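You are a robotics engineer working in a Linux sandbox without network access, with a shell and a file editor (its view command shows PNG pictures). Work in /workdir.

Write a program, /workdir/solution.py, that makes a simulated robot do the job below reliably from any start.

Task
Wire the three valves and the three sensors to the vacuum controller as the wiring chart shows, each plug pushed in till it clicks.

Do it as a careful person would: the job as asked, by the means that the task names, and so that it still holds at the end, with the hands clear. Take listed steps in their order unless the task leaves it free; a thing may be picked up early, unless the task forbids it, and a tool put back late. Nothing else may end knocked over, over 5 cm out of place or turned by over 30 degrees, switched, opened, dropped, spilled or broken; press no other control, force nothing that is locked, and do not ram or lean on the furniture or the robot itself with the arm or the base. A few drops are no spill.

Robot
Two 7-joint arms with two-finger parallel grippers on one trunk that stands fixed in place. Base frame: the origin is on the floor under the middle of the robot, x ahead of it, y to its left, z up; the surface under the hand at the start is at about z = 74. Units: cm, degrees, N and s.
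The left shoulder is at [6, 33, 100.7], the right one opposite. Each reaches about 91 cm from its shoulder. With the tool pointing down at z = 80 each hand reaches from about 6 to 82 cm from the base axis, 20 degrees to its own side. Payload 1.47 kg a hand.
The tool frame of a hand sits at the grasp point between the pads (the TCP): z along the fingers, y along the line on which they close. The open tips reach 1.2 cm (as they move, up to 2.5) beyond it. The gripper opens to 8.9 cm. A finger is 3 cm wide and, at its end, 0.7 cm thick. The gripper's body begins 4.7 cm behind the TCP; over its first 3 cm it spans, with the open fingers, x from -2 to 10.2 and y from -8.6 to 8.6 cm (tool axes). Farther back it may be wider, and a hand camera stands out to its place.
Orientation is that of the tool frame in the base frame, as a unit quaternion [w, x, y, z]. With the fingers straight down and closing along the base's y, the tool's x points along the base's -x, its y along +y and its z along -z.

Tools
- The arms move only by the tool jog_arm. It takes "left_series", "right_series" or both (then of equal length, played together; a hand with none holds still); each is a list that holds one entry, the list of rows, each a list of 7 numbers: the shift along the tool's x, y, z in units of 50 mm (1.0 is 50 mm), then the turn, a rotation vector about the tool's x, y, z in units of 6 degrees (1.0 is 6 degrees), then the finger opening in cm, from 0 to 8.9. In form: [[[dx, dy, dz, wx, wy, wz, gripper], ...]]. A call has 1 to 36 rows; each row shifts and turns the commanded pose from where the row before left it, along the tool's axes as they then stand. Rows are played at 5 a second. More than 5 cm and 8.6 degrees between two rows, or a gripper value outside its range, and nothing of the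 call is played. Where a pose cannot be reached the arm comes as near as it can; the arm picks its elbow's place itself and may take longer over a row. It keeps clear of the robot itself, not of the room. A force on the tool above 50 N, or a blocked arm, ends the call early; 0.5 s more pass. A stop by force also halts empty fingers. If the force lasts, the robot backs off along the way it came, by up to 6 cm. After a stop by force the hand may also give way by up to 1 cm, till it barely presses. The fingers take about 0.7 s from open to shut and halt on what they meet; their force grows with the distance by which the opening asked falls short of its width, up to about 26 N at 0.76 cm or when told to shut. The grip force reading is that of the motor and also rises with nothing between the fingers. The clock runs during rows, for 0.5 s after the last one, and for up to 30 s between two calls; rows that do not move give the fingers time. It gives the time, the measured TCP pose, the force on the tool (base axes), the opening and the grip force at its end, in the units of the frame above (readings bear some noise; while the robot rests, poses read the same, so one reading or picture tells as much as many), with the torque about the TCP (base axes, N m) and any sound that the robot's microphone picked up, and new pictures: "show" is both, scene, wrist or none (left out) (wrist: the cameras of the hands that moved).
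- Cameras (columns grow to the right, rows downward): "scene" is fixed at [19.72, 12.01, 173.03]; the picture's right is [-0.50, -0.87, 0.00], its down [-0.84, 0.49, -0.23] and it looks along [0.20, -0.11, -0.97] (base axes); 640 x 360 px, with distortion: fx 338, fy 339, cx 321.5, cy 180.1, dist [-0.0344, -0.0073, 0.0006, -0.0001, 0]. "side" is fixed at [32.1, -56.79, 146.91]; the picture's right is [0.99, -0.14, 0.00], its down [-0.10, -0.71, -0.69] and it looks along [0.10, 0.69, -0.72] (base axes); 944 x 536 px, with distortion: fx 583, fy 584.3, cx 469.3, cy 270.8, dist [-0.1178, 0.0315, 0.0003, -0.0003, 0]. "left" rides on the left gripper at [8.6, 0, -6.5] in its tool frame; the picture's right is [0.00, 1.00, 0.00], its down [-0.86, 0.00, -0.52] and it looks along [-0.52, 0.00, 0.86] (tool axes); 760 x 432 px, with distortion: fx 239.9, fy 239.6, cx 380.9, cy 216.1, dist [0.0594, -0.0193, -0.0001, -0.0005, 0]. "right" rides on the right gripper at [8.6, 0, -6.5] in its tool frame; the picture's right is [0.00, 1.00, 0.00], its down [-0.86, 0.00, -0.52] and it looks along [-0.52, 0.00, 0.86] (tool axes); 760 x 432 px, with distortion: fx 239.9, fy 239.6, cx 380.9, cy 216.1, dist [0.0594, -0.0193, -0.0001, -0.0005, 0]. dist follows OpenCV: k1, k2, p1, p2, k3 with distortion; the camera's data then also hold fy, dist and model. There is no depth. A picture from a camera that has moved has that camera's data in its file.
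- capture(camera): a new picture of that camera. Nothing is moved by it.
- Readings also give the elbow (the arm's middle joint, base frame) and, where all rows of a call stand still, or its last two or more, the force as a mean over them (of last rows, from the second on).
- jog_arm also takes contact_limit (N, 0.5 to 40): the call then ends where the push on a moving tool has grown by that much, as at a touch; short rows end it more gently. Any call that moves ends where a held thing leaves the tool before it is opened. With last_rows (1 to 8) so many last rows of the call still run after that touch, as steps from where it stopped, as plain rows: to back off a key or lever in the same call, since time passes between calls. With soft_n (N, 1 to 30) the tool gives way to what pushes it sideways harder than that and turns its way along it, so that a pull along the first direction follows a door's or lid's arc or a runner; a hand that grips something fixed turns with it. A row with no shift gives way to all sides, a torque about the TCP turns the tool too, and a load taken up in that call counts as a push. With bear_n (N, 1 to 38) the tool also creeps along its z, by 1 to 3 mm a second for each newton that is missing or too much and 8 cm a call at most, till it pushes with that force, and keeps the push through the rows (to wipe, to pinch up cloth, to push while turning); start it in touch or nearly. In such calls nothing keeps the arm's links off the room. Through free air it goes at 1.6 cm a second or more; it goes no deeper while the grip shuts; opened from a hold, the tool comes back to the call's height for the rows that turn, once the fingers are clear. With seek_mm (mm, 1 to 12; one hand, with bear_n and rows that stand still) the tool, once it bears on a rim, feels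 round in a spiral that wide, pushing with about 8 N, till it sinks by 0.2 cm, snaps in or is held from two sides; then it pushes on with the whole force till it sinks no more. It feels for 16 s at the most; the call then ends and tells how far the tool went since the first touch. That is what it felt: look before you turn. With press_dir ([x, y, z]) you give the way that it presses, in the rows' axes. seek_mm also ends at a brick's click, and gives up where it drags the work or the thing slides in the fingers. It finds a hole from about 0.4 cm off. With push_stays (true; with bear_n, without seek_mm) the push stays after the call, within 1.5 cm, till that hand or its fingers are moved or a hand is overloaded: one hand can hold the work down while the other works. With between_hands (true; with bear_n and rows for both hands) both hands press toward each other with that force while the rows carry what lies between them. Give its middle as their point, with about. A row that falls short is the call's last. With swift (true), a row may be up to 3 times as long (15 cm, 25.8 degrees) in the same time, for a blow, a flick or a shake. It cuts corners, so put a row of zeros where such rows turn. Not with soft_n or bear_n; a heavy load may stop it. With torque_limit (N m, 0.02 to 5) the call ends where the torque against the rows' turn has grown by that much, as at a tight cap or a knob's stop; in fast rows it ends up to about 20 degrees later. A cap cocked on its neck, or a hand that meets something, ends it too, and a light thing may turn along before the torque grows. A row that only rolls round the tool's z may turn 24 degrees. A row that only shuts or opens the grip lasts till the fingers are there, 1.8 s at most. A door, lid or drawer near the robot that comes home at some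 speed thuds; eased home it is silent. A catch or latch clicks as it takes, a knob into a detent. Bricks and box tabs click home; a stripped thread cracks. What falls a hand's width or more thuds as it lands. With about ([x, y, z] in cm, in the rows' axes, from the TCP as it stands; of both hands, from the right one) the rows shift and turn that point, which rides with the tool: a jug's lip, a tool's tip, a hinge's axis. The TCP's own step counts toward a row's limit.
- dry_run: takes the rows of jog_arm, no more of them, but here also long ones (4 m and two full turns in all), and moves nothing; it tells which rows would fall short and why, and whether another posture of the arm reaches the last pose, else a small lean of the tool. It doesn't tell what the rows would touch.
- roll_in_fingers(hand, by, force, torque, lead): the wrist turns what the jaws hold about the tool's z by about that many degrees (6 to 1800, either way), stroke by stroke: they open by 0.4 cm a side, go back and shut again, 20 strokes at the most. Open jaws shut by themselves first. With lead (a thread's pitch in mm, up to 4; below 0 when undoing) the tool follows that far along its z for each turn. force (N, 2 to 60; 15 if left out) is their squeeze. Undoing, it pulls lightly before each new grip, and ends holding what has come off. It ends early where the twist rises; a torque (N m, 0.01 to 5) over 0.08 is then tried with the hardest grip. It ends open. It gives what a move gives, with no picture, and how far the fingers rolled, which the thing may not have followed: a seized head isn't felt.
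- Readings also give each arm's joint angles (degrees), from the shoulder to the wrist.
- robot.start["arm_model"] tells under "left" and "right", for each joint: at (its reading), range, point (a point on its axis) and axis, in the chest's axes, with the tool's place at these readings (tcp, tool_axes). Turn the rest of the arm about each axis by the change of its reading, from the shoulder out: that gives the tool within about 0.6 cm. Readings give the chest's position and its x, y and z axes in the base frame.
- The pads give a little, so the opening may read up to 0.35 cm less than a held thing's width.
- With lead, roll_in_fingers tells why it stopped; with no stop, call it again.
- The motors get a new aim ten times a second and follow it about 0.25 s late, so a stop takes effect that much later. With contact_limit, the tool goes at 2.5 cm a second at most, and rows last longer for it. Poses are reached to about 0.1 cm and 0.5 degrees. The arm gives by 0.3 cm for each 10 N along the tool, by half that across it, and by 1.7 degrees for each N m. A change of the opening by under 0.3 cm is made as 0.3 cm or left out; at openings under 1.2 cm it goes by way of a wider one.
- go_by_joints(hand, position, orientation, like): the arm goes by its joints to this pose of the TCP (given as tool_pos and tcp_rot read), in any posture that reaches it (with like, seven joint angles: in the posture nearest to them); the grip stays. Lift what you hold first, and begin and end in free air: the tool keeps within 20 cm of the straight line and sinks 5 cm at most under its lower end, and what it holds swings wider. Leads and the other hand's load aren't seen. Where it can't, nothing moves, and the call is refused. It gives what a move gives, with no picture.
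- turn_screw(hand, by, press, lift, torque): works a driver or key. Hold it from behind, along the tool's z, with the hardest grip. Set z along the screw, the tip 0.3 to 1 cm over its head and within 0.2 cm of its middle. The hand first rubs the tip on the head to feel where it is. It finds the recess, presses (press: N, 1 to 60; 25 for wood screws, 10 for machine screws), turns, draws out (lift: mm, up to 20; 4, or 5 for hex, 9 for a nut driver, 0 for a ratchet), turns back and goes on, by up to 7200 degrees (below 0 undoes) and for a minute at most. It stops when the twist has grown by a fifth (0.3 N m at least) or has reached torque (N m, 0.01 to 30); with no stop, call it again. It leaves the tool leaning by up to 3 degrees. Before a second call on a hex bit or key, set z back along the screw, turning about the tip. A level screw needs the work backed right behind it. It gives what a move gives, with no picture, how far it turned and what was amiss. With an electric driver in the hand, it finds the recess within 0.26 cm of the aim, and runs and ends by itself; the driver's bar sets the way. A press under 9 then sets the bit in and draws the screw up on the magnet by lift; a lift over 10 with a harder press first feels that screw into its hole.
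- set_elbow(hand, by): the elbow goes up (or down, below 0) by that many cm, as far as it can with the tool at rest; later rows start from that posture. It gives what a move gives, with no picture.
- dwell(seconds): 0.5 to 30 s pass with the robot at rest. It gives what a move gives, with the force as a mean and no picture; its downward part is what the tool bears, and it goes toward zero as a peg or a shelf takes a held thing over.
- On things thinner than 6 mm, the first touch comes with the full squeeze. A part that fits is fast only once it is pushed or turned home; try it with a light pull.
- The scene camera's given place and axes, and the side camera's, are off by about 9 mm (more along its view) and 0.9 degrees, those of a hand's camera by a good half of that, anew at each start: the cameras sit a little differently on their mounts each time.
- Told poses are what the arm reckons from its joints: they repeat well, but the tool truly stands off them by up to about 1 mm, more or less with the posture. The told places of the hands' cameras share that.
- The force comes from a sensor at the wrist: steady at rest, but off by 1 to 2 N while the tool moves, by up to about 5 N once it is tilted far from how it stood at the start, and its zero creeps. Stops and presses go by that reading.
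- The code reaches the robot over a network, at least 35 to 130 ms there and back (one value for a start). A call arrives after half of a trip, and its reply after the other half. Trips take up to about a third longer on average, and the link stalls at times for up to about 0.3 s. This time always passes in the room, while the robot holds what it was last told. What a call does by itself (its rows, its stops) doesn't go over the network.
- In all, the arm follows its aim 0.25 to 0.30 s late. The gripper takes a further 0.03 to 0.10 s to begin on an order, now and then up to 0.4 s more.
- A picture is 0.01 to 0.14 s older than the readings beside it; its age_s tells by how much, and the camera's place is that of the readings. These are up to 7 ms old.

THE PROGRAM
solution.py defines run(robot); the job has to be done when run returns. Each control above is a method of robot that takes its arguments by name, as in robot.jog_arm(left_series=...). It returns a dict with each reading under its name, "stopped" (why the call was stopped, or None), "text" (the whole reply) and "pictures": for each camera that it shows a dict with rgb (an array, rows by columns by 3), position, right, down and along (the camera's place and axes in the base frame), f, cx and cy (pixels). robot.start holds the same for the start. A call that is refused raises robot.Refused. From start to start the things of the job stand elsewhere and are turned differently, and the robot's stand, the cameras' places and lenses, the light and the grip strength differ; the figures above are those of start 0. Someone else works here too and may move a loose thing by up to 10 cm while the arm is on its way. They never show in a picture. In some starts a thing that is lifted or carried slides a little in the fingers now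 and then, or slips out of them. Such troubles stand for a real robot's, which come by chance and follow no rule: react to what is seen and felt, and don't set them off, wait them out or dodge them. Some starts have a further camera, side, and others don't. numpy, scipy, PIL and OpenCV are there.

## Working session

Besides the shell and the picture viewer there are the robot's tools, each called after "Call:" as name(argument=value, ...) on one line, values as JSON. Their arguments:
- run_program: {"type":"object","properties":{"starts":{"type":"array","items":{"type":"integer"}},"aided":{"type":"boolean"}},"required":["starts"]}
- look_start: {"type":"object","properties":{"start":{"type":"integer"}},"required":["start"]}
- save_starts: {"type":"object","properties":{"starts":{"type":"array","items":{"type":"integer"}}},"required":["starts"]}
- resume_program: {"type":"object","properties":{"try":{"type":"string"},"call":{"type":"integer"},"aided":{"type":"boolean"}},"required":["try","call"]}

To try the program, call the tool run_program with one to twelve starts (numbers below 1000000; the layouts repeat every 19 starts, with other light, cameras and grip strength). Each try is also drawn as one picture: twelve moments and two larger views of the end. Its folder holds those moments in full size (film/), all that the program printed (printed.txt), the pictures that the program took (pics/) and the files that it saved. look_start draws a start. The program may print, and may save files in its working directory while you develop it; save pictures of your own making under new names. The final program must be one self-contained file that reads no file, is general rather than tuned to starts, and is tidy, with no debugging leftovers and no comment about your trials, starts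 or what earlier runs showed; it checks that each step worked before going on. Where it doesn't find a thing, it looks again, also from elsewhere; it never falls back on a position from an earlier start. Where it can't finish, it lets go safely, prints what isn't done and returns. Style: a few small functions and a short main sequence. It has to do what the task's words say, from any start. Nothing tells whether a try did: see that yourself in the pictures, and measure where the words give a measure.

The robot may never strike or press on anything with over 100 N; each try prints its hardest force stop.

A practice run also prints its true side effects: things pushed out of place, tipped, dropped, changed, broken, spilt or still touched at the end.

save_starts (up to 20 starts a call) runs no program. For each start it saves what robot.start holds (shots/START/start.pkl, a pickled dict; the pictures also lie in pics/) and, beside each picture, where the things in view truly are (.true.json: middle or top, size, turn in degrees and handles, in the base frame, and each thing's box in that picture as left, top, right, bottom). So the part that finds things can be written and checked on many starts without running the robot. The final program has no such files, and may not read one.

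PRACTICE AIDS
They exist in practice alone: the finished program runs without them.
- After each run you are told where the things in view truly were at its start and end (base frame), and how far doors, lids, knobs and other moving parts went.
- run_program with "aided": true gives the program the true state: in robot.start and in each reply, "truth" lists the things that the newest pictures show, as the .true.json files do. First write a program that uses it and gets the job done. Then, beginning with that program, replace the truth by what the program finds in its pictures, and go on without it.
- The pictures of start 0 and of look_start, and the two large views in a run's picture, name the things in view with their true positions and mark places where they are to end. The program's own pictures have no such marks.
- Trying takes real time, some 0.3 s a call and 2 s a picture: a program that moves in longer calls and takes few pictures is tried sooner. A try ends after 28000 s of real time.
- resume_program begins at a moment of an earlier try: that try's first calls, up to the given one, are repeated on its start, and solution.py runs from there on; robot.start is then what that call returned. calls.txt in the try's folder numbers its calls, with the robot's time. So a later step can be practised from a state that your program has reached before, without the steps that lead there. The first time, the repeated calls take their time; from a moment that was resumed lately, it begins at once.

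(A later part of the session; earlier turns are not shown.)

View /workdir/v/m_scene_0.png

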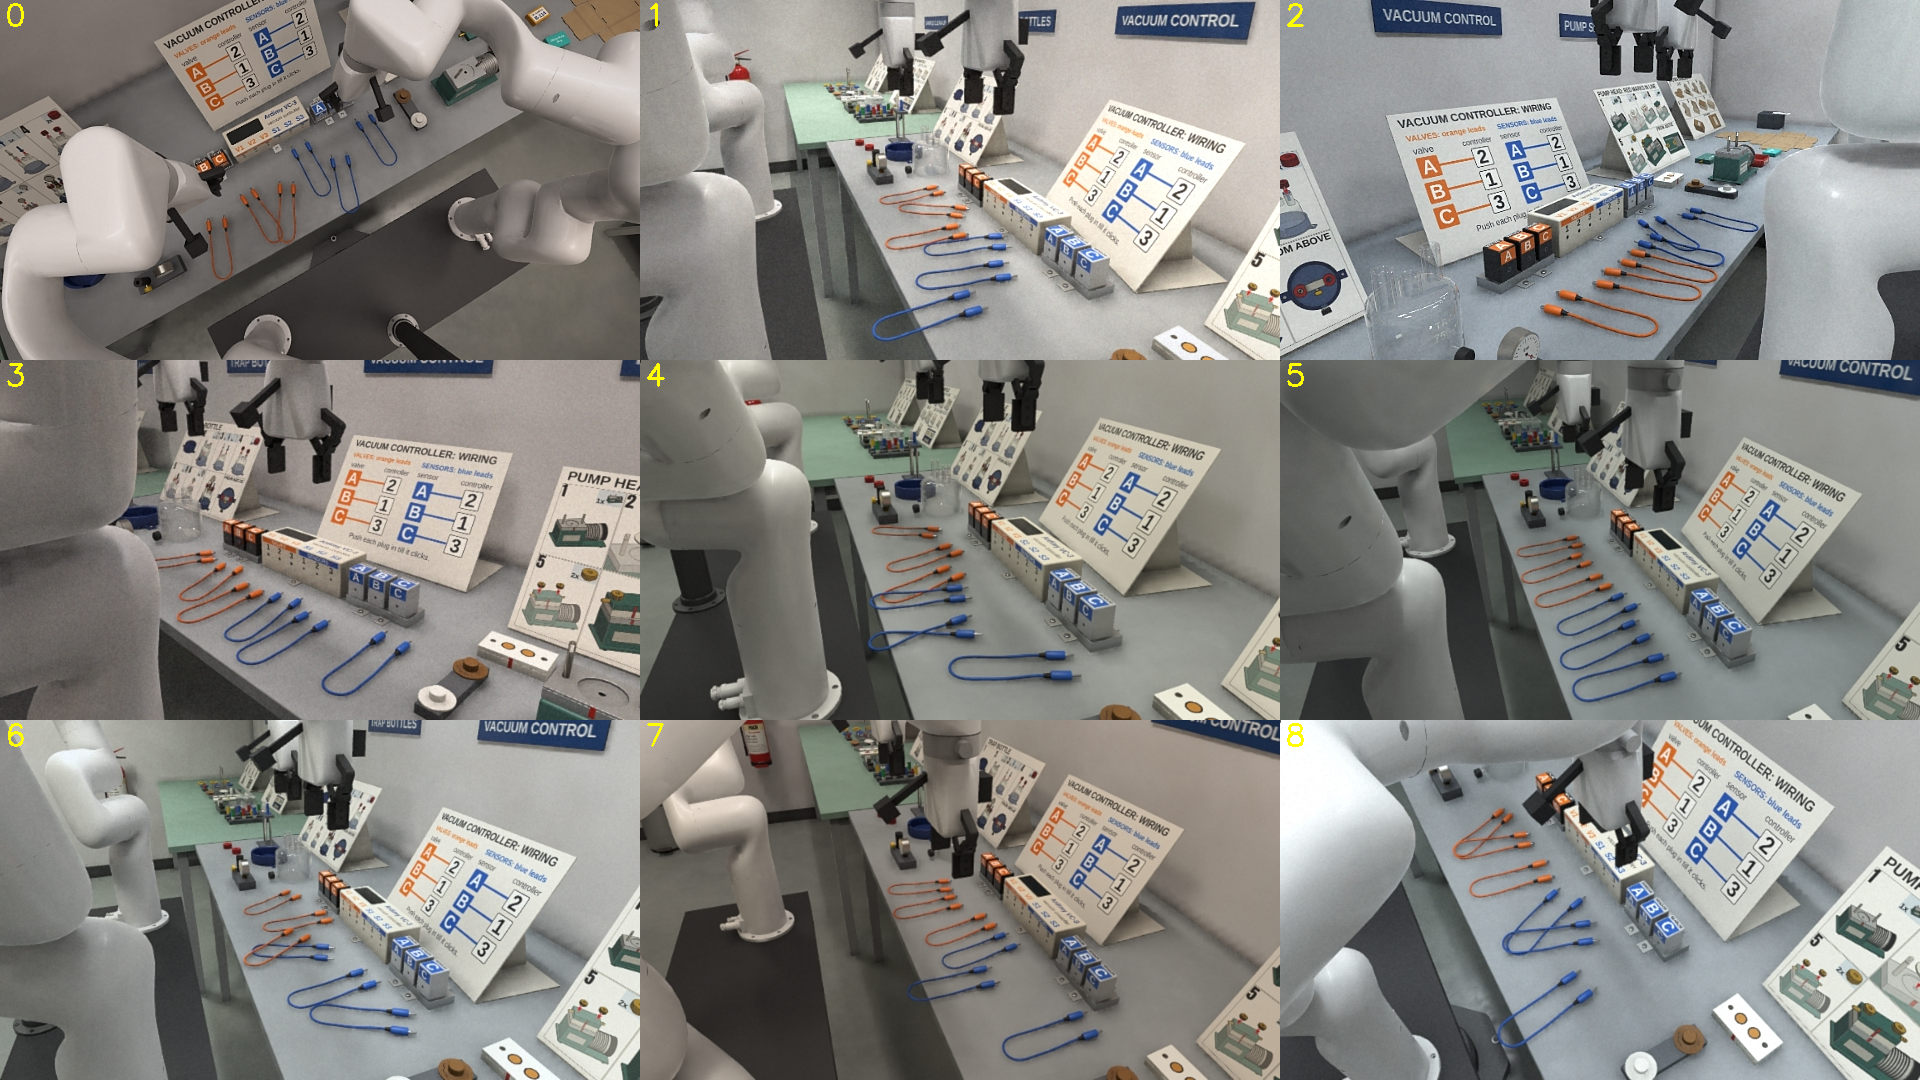

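View /workdir/v/m_scene_1.png

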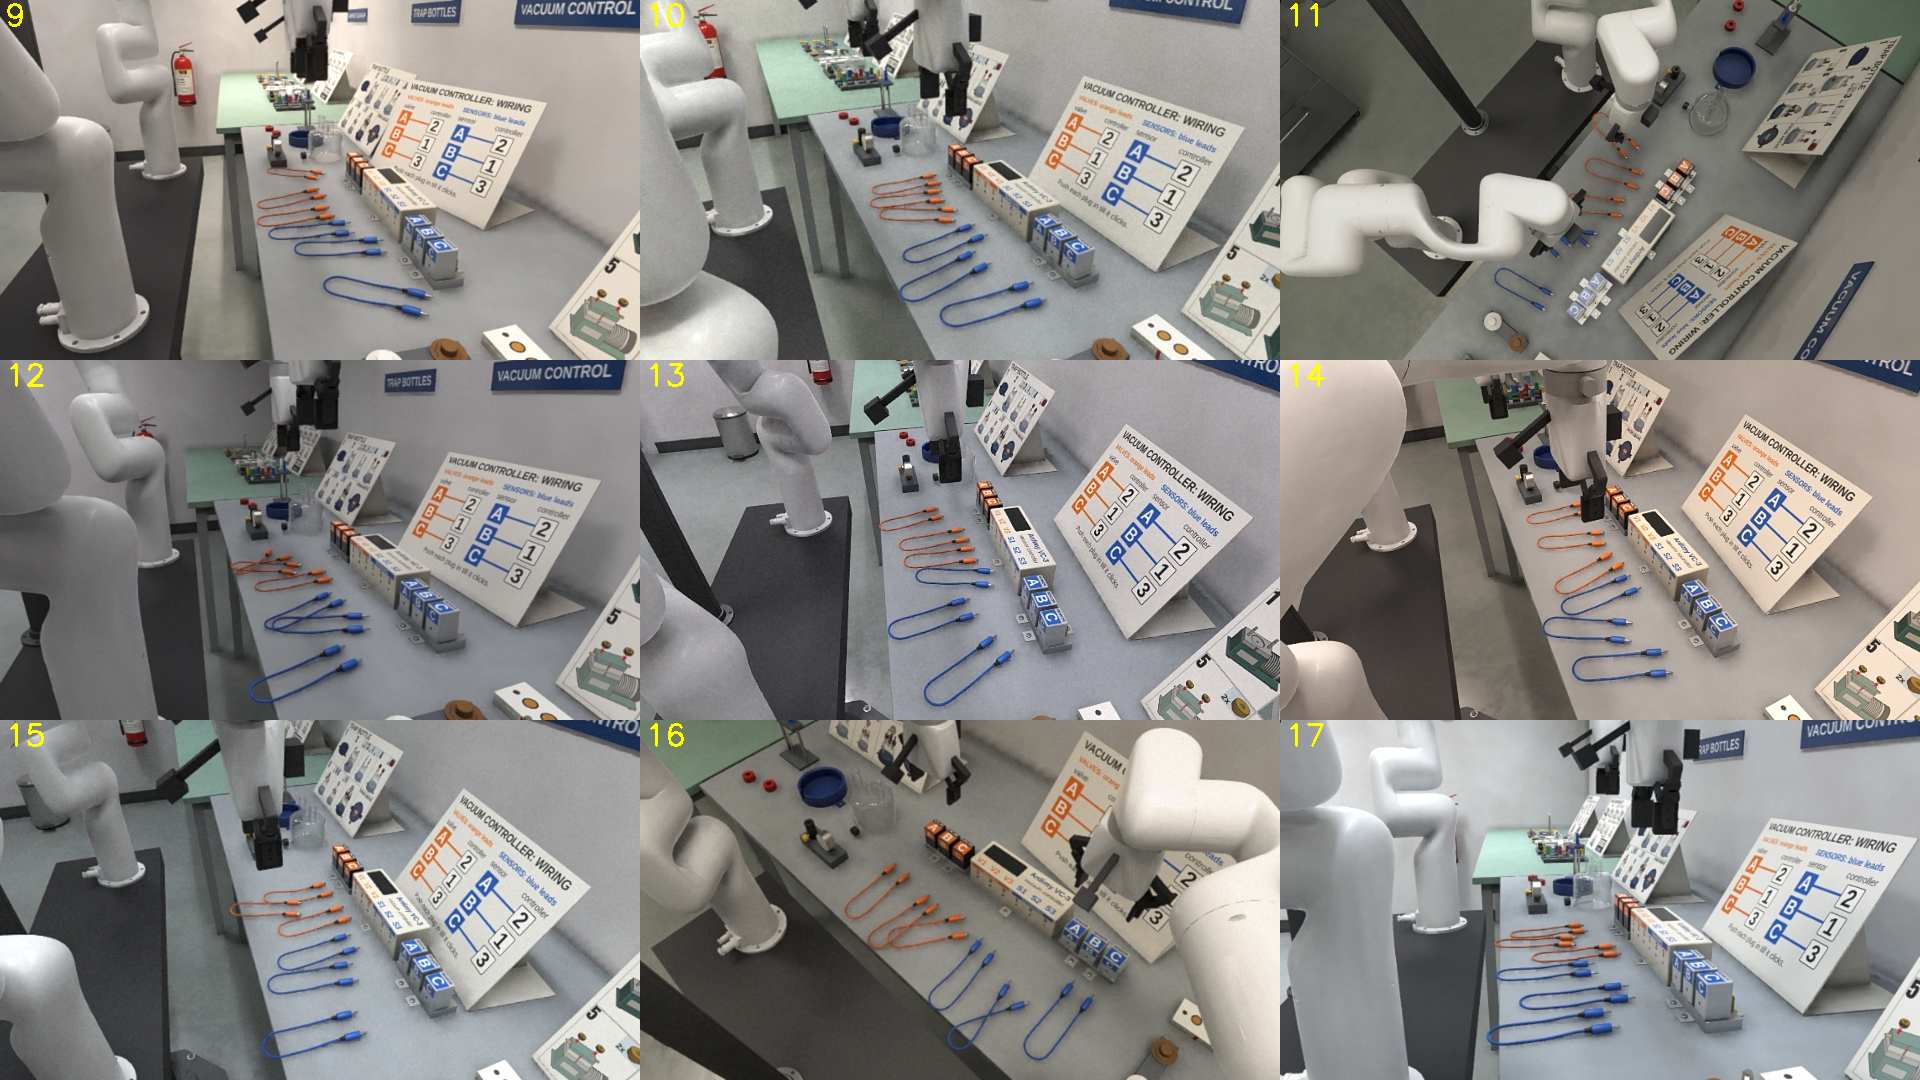

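View /workdir/v/m_right_0.png

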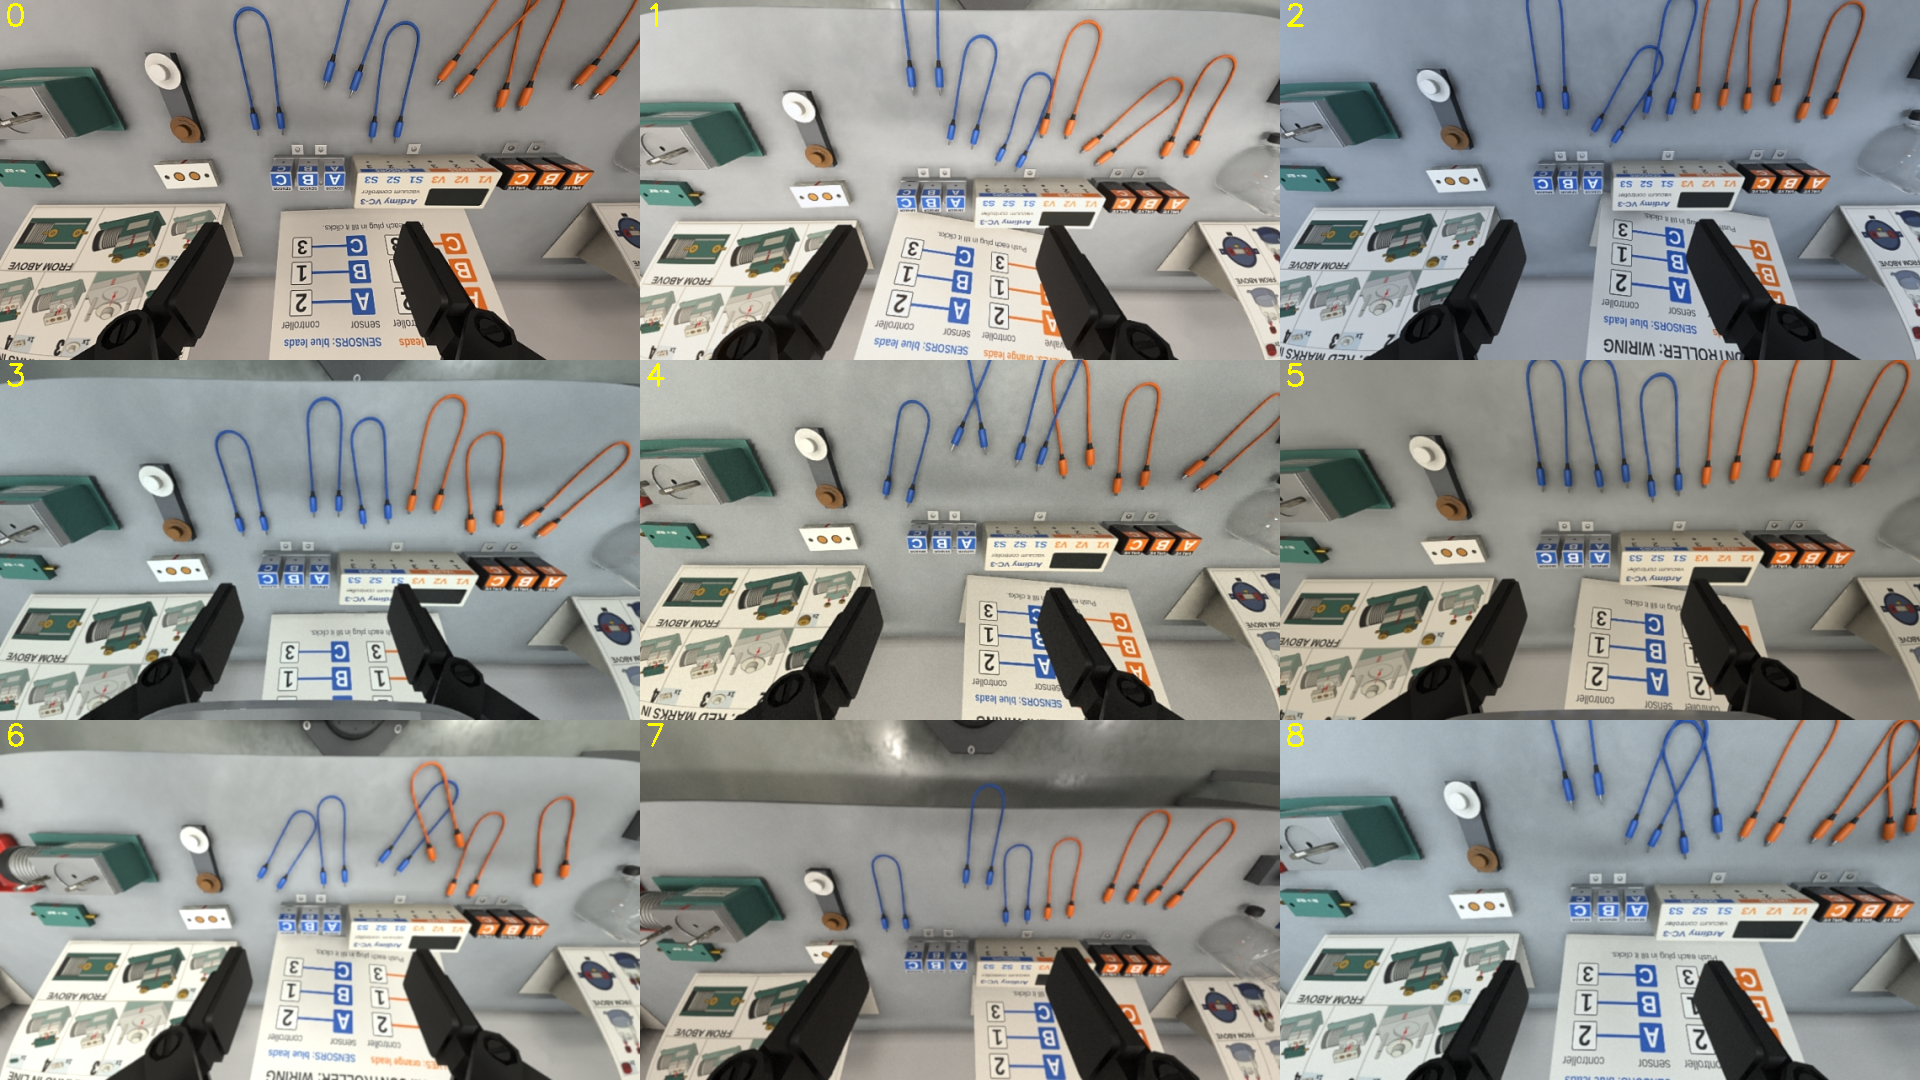

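```bash
cd /workdir; python3 -c "
import cv2,numpy as np
a=cv2.imread('v/s2_scene.png')[160:350,180:500]
b=cv2.imread('v/s3_scene.png')[140:330,160:480]
cv2.imwrite('v/z.png',cv2.resize(np.vstack([a,b]),None,fx=3.5,fy=3.5,interpolation=cv2.INTER_CUBIC))
"; cat shots/*/pics/*.true.json | grep -o '"name": "[^"]*"' | sort | uniq -c
```

```text
    228 "name": "blue lead"
    304 "name": "blue plug"
    228 "name": "orange lead"
    456 "name": "orange plug"
```

View /workdir/v/z.png

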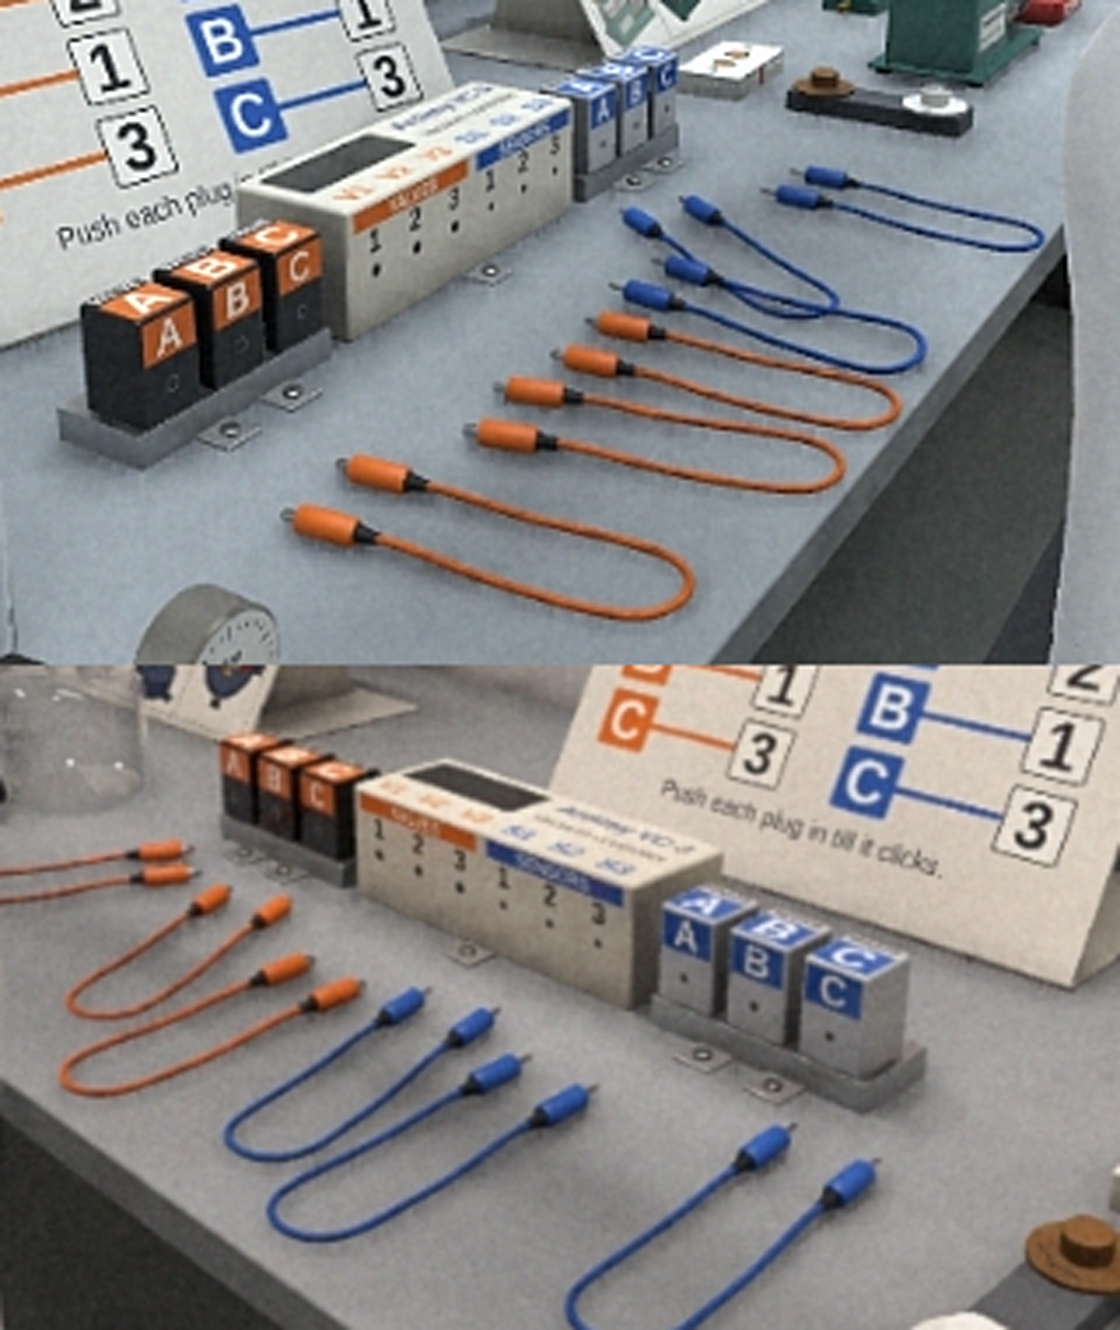

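```bash
cd /workdir; mkdir -p dev; cat > dev/lib0.py <<'E'
import pickle, numpy as np, cv2
from scipy.spatial.transform import Rotation as Rot
np.set_printoptions(precision=2, suppress=True, linewidth=200)
DOWN = np.diag([-1.0, 1.0, -1.0])
def ori(yaw=0, pitch=0, roll=0):
    return Rot.from_euler('ZYX', [yaw, pitch, roll], degrees=True).as_matrix() @ DOWN
LOG = []
class Hand:
    def __init__(s, robot, side):
        s.robot, s.side = robot, side
        s.take(robot.start); s.grip = s.width
    def take(s, r):
        s.r = r
        k = s.side
        s.p = np.array(r[k + '_tool_pos'], float)
        w, x, y, z = r[k + '_tcp_rot']
        s.R = Rot.from_quat([x, y, z, w]).as_matrix()
        s.width = r[k + '_gripper_width']; s.force = np.array(r[k + '_force'])
        return r
    def rows(s, p, R, grip, step, turn=7):
        rv = Rot.from_matrix(s.R.T @ R).as_rotvec()
        n = int(max(1, np.ceil(np.linalg.norm(p - s.p) / step), np.ceil(np.degrees(np.linalg.norm(rv)) / turn)))
        out = []
        for i in range(n):
            Ri = s.R @ Rot.from_rotvec(rv * i / n).as_matrix()
            out.append([*(Ri.T @ (p - s.p) / n / 5), *(np.degrees(rv) / n / 6), grip])
        return [[float(v) for v in r] for r in out]
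    def go(s, p=None, R=None, grip=None, step=3.0, wait=0, tag=None, **kw):
        p = s.p if p is None else np.array(p, float)
        R = s.R if R is None else R
        s.grip = s.grip if grip is None else grip
        rows = s.rows(p, R, s.grip, step) + [[0, 0, 0, 0, 0, 0, s.grip]] * wait
        while len(rows) > 36:
            s.take(s.robot.jog_arm(**{s.side + '_series': [rows[:36]]})); rows = rows[36:]
        r = s.take(s.robot.jog_arm(**{s.side + '_series': [rows]}, **kw))
        print(s.side, tag or '', 't', r['time'], 'want', p, 'got', s.p, 'F', s.force, 'w', s.width, r['stopped'])
        return r
    def snap(s, name, cam=None):
        cam = cam or s.side
        r = s.take(s.robot.capture(camera=cam))
        pic = r['pictures'][cam]
        LOG.append(dict(name=name, pic=pic, p=s.p, R=s.R, w=s.width, truth=r.get('truth')))
        cv2.imwrite(f'x_{name}.png', pic['rgb'][:, :, ::-1])
        pickle.dump(LOG, open('log.pkl', 'wb'))
        return pic
E
cat > dev/e1.py <<'E'
def run(robot):
    L, Rh = Hand(robot, 'left'), Hand(robot, 'right')
    L.go([35, 45, 105], ori(), 8.8)
    Rh.go([40, 2, 95], ori(), 8.8); Rh.snap('a')
    print(Rh.r['text'])
    Rh.go([45, 2, 85], ori()); Rh.snap('b')
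    Rh.go([49, 3, 80], ori()); Rh.snap('c')
    Rh.go([47, -13, 80], ori()); Rh.snap('d')
    Rh.go([47, 19, 80], ori()); Rh.snap('e')
    Rh.go([45, 2, 86], ori(0,-30)); Rh.snap('f')
    Rh.go([45, 2, 86], ori(0,0), 0, wait=4); Rh.snap('g')
    Rh.go([45, 2, 86], ori(0,0), 2.5, wait=4); Rh.snap('h')
    Rh.go([45, 2, 90], ori(90,0), 2.5, wait=4)
    L.go([45, 28, 88], ori(-70,-10), 8.8); L.snap('i')
E
cat dev/lib0.py dev/e1.py > solution.py
```

```text
(no output)
```

Call:
run_program(starts=[0], aided=true)

```text
start 0: the program crashed; ended at 4 s after 3 calls; force stops 0; side effects: none; picture: runs/002_start0/film.png
truly, at the start (base frame, cm): orange lead middle [31.5, 13.6, 74.5]; orange plug middle [40.6, 11.0, 74.6], turned 64.0 degrees; orange plug middle [38.6, 7.6, 74.6], turned 63.0 degrees; orange lead middle [33.6, 18.9, 74.3]; orange plug middle [42.6, 21.6, 74.6], turned 96.0 degrees; orange plug middle [42.8, 18.0, 74.6], turned 98.0 degrees; orange lead middle [31.5, 34.5, 74.3]; orange plug middle [40.9, 33.7, 74.6], turned 71.0 degrees; orange plug middle [39.4, 29.4, 74.6], turned 71.0 degrees; blue lead middle [38.6, -0.2, 74.3]; blue plug middle [48.1, 2.0, 74.6], turned 89.0 degrees; blue plug middle [48.0, -2.6, 74.6], turned 89.0 degrees; blue lead middle [30.3, -5.9, 74.3]; blue plug middle [40.0, -6.5, 74.6], turned 73.0 degrees; blue plug middle [38.7, -10.9, 74.6], turned 73.0 degrees; blue lead middle [37.0, -22.0, 74.3]
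truly, at the end (base frame, cm): orange lead middle [31.5, 13.6, 74.5]; orange plug middle [40.6, 11.0, 74.6], turned 64.0 degrees; orange plug middle [38.6, 7.6, 74.6], turned 63.0 degrees; orange lead middle [33.6, 18.9, 74.3]; orange plug middle [42.6, 21.6, 74.6], turned 96.0 degrees; orange plug middle [42.8, 18.0, 74.6], turned 98.0 degrees; orange lead middle [31.5, 34.5, 74.3]; orange plug middle [40.9, 33.7, 74.6], turned 71.0 degrees; orange plug middle [39.4, 29.4, 74.6], turned 71.0 degrees; blue lead middle [38.6, -0.2, 74.3]; blue plug middle [48.1, 2.0, 74.6], turned 89.0 degrees; blue plug middle [48.0, -2.6, 74.6], turned 89.0 degrees; blue lead middle [30.3, -5.9, 74.3]; blue plug middle [40.0, -6.5, 74.6], turned 73.0 degrees; blue plug middle [38.7, -10.9, 74.6], turned 73.0 degrees; blue lead middle [37.0, -22.0, 74.3]
left  t 2.0 want [ 35.  45. 105.] got [ 35.03  44.99 104.91] F [0.3 0.1 0.1] w 8.87 None
right  t 4.1 want [40.  2. 95.] got [40.05  2.05 94.97] F [ 0.6  0.1 -0.2] w 8.87 None
Traceback (most recent call last):
  File "solution.py", line 49, in run
    Rh.go([40, 2, 95], ori(), 8.8); Rh.snap('a')
                                    ~~~~~~~^^^^^
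  File "solution.py", line 40, in snap
    r = s.take(s.robot.capture(camera=cam))
  File "solution.py", line 15, in take
    s.p = np.array(r[k + '_tool_pos'], float)
                   ~^^^^^^^^^^^^^^^^^
KeyError: 'right_tool_pos'
```

```bash
cd /workdir; sed -i 's/r = s.take(s.robot.capture(camera=cam))/r = s.robot.capture(camera=cam)/' dev/lib0.py; cat dev/lib0.py dev/e1.py > solution.py
```

```text
(no output)
```

Call:
run_program(starts=[0], aided=true)

```text
start 0: the program ran to its end; ended at 26 s after 20 calls; force stops 0; side effects: none; picture: runs/003_start0/film.png
truly, at the start (base frame, cm): orange lead middle [31.5, 13.6, 74.5]; orange plug middle [40.6, 11.0, 74.6], turned 64.0 degrees; orange plug middle [38.6, 7.6, 74.6], turned 63.0 degrees; orange lead middle [33.6, 18.9, 74.3]; orange plug middle [42.6, 21.6, 74.6], turned 96.0 degrees; orange plug middle [42.8, 18.0, 74.6], turned 98.0 degrees; orange lead middle [31.5, 34.5, 74.3]; orange plug middle [40.9, 33.7, 74.6], turned 71.0 degrees; orange plug middle [39.4, 29.4, 74.6], turned 71.0 degrees; blue lead middle [38.6, -0.2, 74.3]; blue plug middle [48.1, 2.0, 74.6], turned 89.0 degrees; blue plug middle [48.0, -2.6, 74.6], turned 89.0 degrees; blue lead middle [30.3, -5.9, 74.3]; blue plug middle [40.0, -6.5, 74.6], turned 73.0 degrees; blue plug middle [38.7, -10.9, 74.6], turned 73.0 degrees; blue lead middle [37.0, -22.0, 74.3]
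truly, at the end (base frame, cm): orange lead middle [31.5, 13.6, 74.5]; orange plug middle [40.6, 11.0, 74.6], turned 64.0 degrees; orange plug middle [38.6, 7.6, 74.6], turned 63.0 degrees; orange lead middle [33.6, 18.9, 74.3]; orange plug middle [42.6, 21.6, 74.6], turned 96.0 degrees; orange plug middle [42.8, 18.0, 74.6], turned 98.0 degrees; orange lead middle [31.5, 34.5, 74.3]; orange plug middle [40.9, 33.7, 74.6], turned 71.0 degrees; orange plug middle [39.4, 29.4, 74.6], turned 71.0 degrees; blue lead middle [38.6, -0.2, 74.3]; blue plug middle [48.1, 2.0, 74.6], turned 89.0 degrees; blue plug middle [48.0, -2.6, 74.6], turned 89.0 degrees; blue lead middle [30.3, -5.9, 74.3]; blue plug middle [40.0, -6.5, 74.6], turned 73.0 degrees; blue plug middle [38.7, -10.9, 74.6], turned 73.0 degrees; blue lead middle [37.0, -22.0, 74.3]
left  t 2.0 want [ 35.  45. 105.] got [ 34.99  44.96 105.  ] F [0.2 0.1 0.3] w 8.87 None
right  t 4.1 want [40.  2. 95.] got [40.02  2.03 94.96] F [ 0.7  0.2 -0.2] w 8.87 None
time: 4.1
left_tool_pos: [34.99, 44.98, 104.99]
left_tcp_rot: [0.0, 0.0, 1.0, -0.001]
left_force: [0.0, -0.1, 0.1]
left_wrist_torque: [0.03, 0.0, 0.0]
left_gripper_width: 8.87
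left_grasp_force: 0.0
left_joint angles: [47.5, -54.8, -44.2, 130.1, -34.7, 94.4, -164.8]
left_elbow: [-5.99, 51.51, 120.71]
right_tool_pos: [40.02, 2.03, 94.96]
right_tcp_rot: [0.001, 0.001, 1.0, -0.001]
right_force: [0.7, 0.2, -0.2]
right_wrist_torque: [-0.02, 0.09, 0.01]
right_gripper_width: 8.87
right_grasp_force: 0.1
right_joint angles: [52.1, 4.5, -6.4, 114.5, 0.4, 61.0, -134.4]
right_elbow: [11.11, -27.39, 129.5]
right joints allow a turn about the tool's z of: [310.0, -40.0]
chest position: [0.01, 0.01, 100.71]
chest axes: [[1.0, 0.0, 0.0], [0.0, 1.0, -0.0001], [0.0, 0.0001, 1.0]]
right  t 5.7 want [45.  2. 85.] got [44.95  1.95 85.01] F [-0.3  0.4 -0.3] w 8.87 None
right  t 7.1 want [49.  3. 80.] got [48.95  3.07 80.05] F [-0.2 -0.1  0.1] w 8.87 None
right  t 9.0 want [ 47. -13.  80.] got [ 46.99 -13.01  79.92] F [-0.6  0.3 -0.2] w 8.87 None
right  t 11.9 want [47. 19. 80.] got [47.09 18.89 79.85] F [ 0.3  0.  -0.3] w 8.87 None
right  t 14.2 want [45.  2. 86.] got [44.93  2.02 86.07] F [ 0.8 -0.3 -2.2] w 8.87 None
right  t 16.8 want [45.  2. 86.] got [45.03  2.06 85.95] F [-0.3  0.2  0.1] w 0.0 None
right  t 18.5 want [45.  2. 86.] got [44.94  1.98 85.94] F [-0.1 -0.1  0.1] w 2.49 None
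right  t 22.7 want [45.  2. 90.] got [45.05  1.88 89.59] F [-0.1  0.4 -0.8] w 2.49 None
left  t 26.0 want [45. 28. 88.] got [42.89 31.67 91.57] F [ 0.2 -0.2  0.2] w 8.87 None
```

```bash
cd /workdir; ls runs/003_start0 runs/003_start0/pics; cat runs/003_start0/calls.txt | cut -c1-150 | head; cat > mont.py <<'E'
import sys,cv2,numpy as np
# mont.py out cols scale files...
out,cols,sc=sys.argv[1],int(sys.argv[2]),float(sys.argv[3])
ims=[]
for f in sys.argv[4:]:
    im=cv2.imread(f); im=cv2.resize(im,None,fx=sc,fy=sc,interpolation=cv2.INTER_AREA if sc<1 else cv2.INTER_CUBIC)
    if ims: im=cv2.resize(im,ims[0].shape[1::-1])
    cv2.putText(im,f.split('/')[-1][:-4],(5,15),0,.5,(0,255,255),1); ims.append(im)
while len(ims)%cols: ims.append(np.zeros_like(ims[0]))
cv2.imwrite(out,np.vstack([np.hstack(ims[i:i+cols]) for i in range(0,len(ims),cols)]))
E
python3 mont.py v/z.png 2 1 runs/003_start0/x_{a,b,c,d,e,f,g,h}.png
```

```text
runs/003_start0:
calls.txt
film
film.png
log.pkl
pics
printed.txt
solution.py
x_a.png
x_b.png
x_c.png
x_d.png
x_e.png
x_f.png
x_g.png
x_h.png
x_i.png

runs/003_start0/pics:
000_left.json
000_left.png
000_right.json
000_right.png
000_scene.json
000_scene.png
000_side.json
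000_side.png
003_right.json
003_right.png
006_right.json
006_right.png
008_right.json
008_right.png
010_right.json
010_right.png
013_right.json
013_right.png
015_right.json
015_right.png
017_right.json
017_right.png
020_right.json
020_right.png
024_left.json
024_left.png
1 2.0 s jog_arm
2 4.1 s jog_arm
3 4.1 s capture
4 5.7 s jog_arm
5 5.8 s capture
6 7.1 s jog_arm
7 7.2 s capture
8 9.0 s jog_arm
9 9.1 s capture
10 11.9 s jog_arm
```

View /workdir/v/z.png

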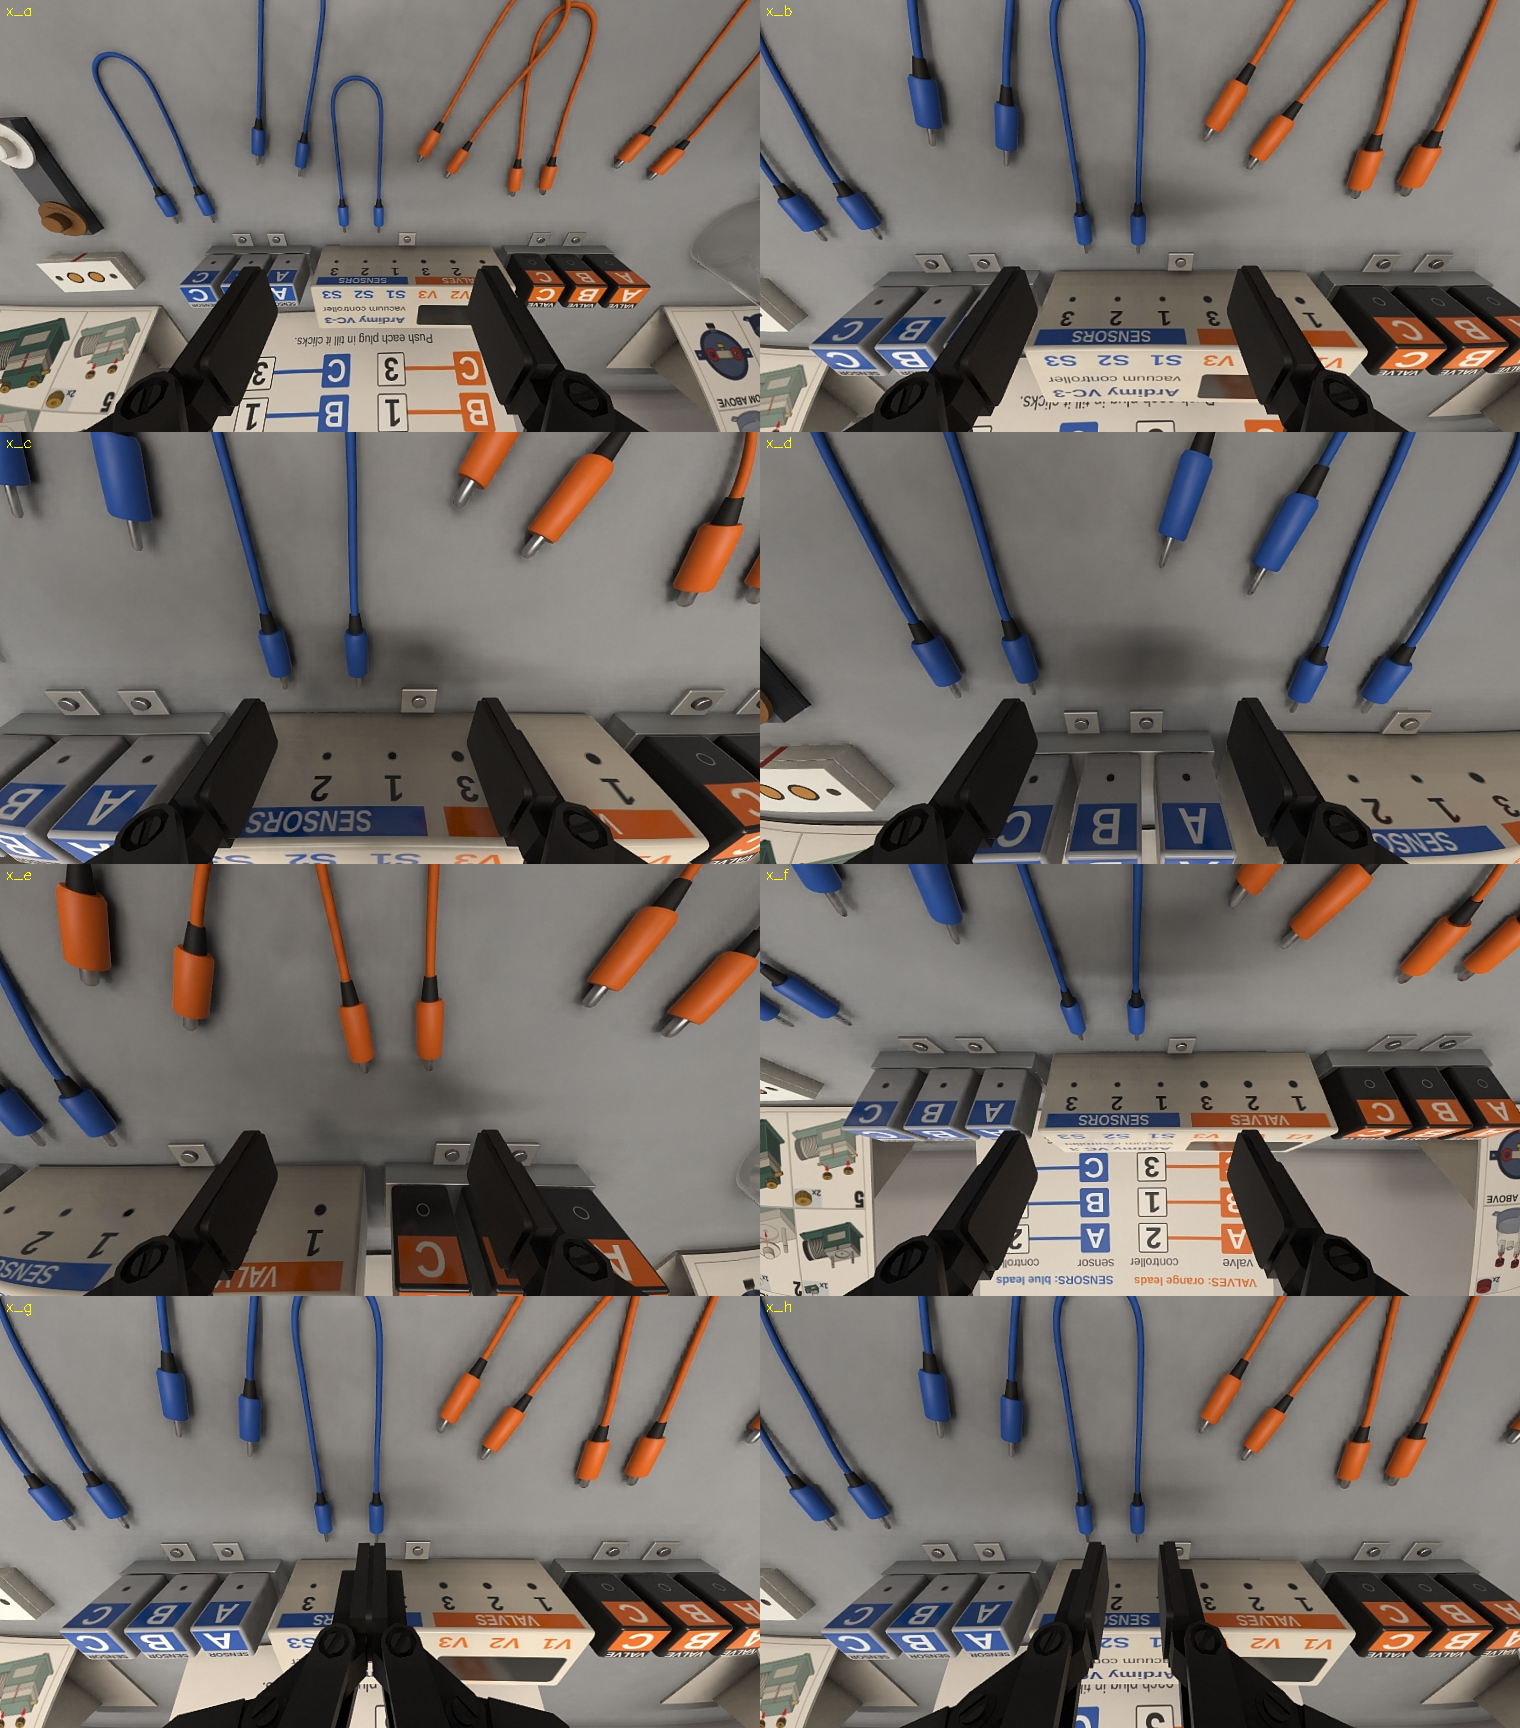

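```bash
cd /workdir; cat > geo.py <<'E'
import pickle,cv2,numpy as np
np.set_printoptions(precision=3, suppress=True, linewidth=200)
def K(p): return np.array([[p['f'],0,p['cx']],[0,p['fy'],p['cy']],[0,0,1.]])
def axes(p): return np.array([p['right'],p['down'],p['along']]).T
def rays(p,uv):
    n=cv2.undistortPoints(np.array(uv,float).reshape(-1,1,2),K(p),np.array(p['dist'],float)).reshape(-1,2)
    d=np.c_[n,np.ones(len(n))]@axes(p).T
    return d/np.linalg.norm(d,axis=1,keepdims=True)
def proj(p,X):
    c=(np.array(X,float).reshape(-1,3)-p['position'])@axes(p)
    return cv2.projectPoints(c,np.zeros(3),np.zeros(3),K(p),np.array(p['dist'],float))[0].reshape(-1,2)
def tri(obs):
    A=np.zeros((3,3));b=np.zeros(3)
    for p,uv in obs:
        d=rays(p,[uv])[0];M=np.eye(3)-np.outer(d,d);A+=M;b+=M@p['position']
    return np.linalg.solve(A,b)
def plane(p,o,ex,ey,w,h,s):
    u,v=np.meshgrid(np.arange(int(w*s))/s,np.arange(int(h*s))/s)
    X=np.array(o)+u[...,None]*np.array(ex)+v[...,None]*np.array(ey)
    m=proj(p,X.reshape(-1,3)).reshape(*u.shape,2).astype('f4')
    return cv2.remap(p['rgb'],m[...,0],m[...,1],cv2.INTER_CUBIC)
E
python3 -c "
from geo import *
L={l['name']:l for l in pickle.load(open('runs/003_start0/log.pkl','rb'))}
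P={k:v['pic'] for k,v in L.items()}
print('S1',tri([(P['b'],(1164-760,299)),(P['c'],(392,755-432)),(P['f'],(1161-760,1084-864)),(P['d'],(1476-760,778-432))]))
print('S2',tri([(P['b'],(1118-760,299)),(P['c'],(327,755-432)),(P['f'],(1117-760,1084-864)),(P['d'],(1416-760,778-432))]))
print('V1',tri([(P['b'],(1300-760,299)),(P['c'],(595,757-432)),(P['f'],(1293-760,1084-864)),(P['e'],(320,1209-864))]))
print('sA',tri([(P['c'],(147,759-432)),(P['f'],(1001-760,1085-864)),(P['d'],(1186-760,777-432))]))
print('vC',tri([(P['c'],(706,758-432)),(P['f'],(1369-760,1084-864)),(P['e'],(423,1209-864))]))
ims=[plane(P[k],(56,28,84),(0,-1,0),(0,0,-1),50,11,30)[:,:,::-1] for k in 'bfcde']
cv2.imwrite('v/z.png',np.vstack(ims))
"
```

```text
S1 [50.499  3.669 79.187]
S2 [50.381  0.437 79.248]
V1 [52.925 15.252 77.538]
sA [ 53.13  -10.155  77.499]
vC [53.062 21.614 77.495]
```

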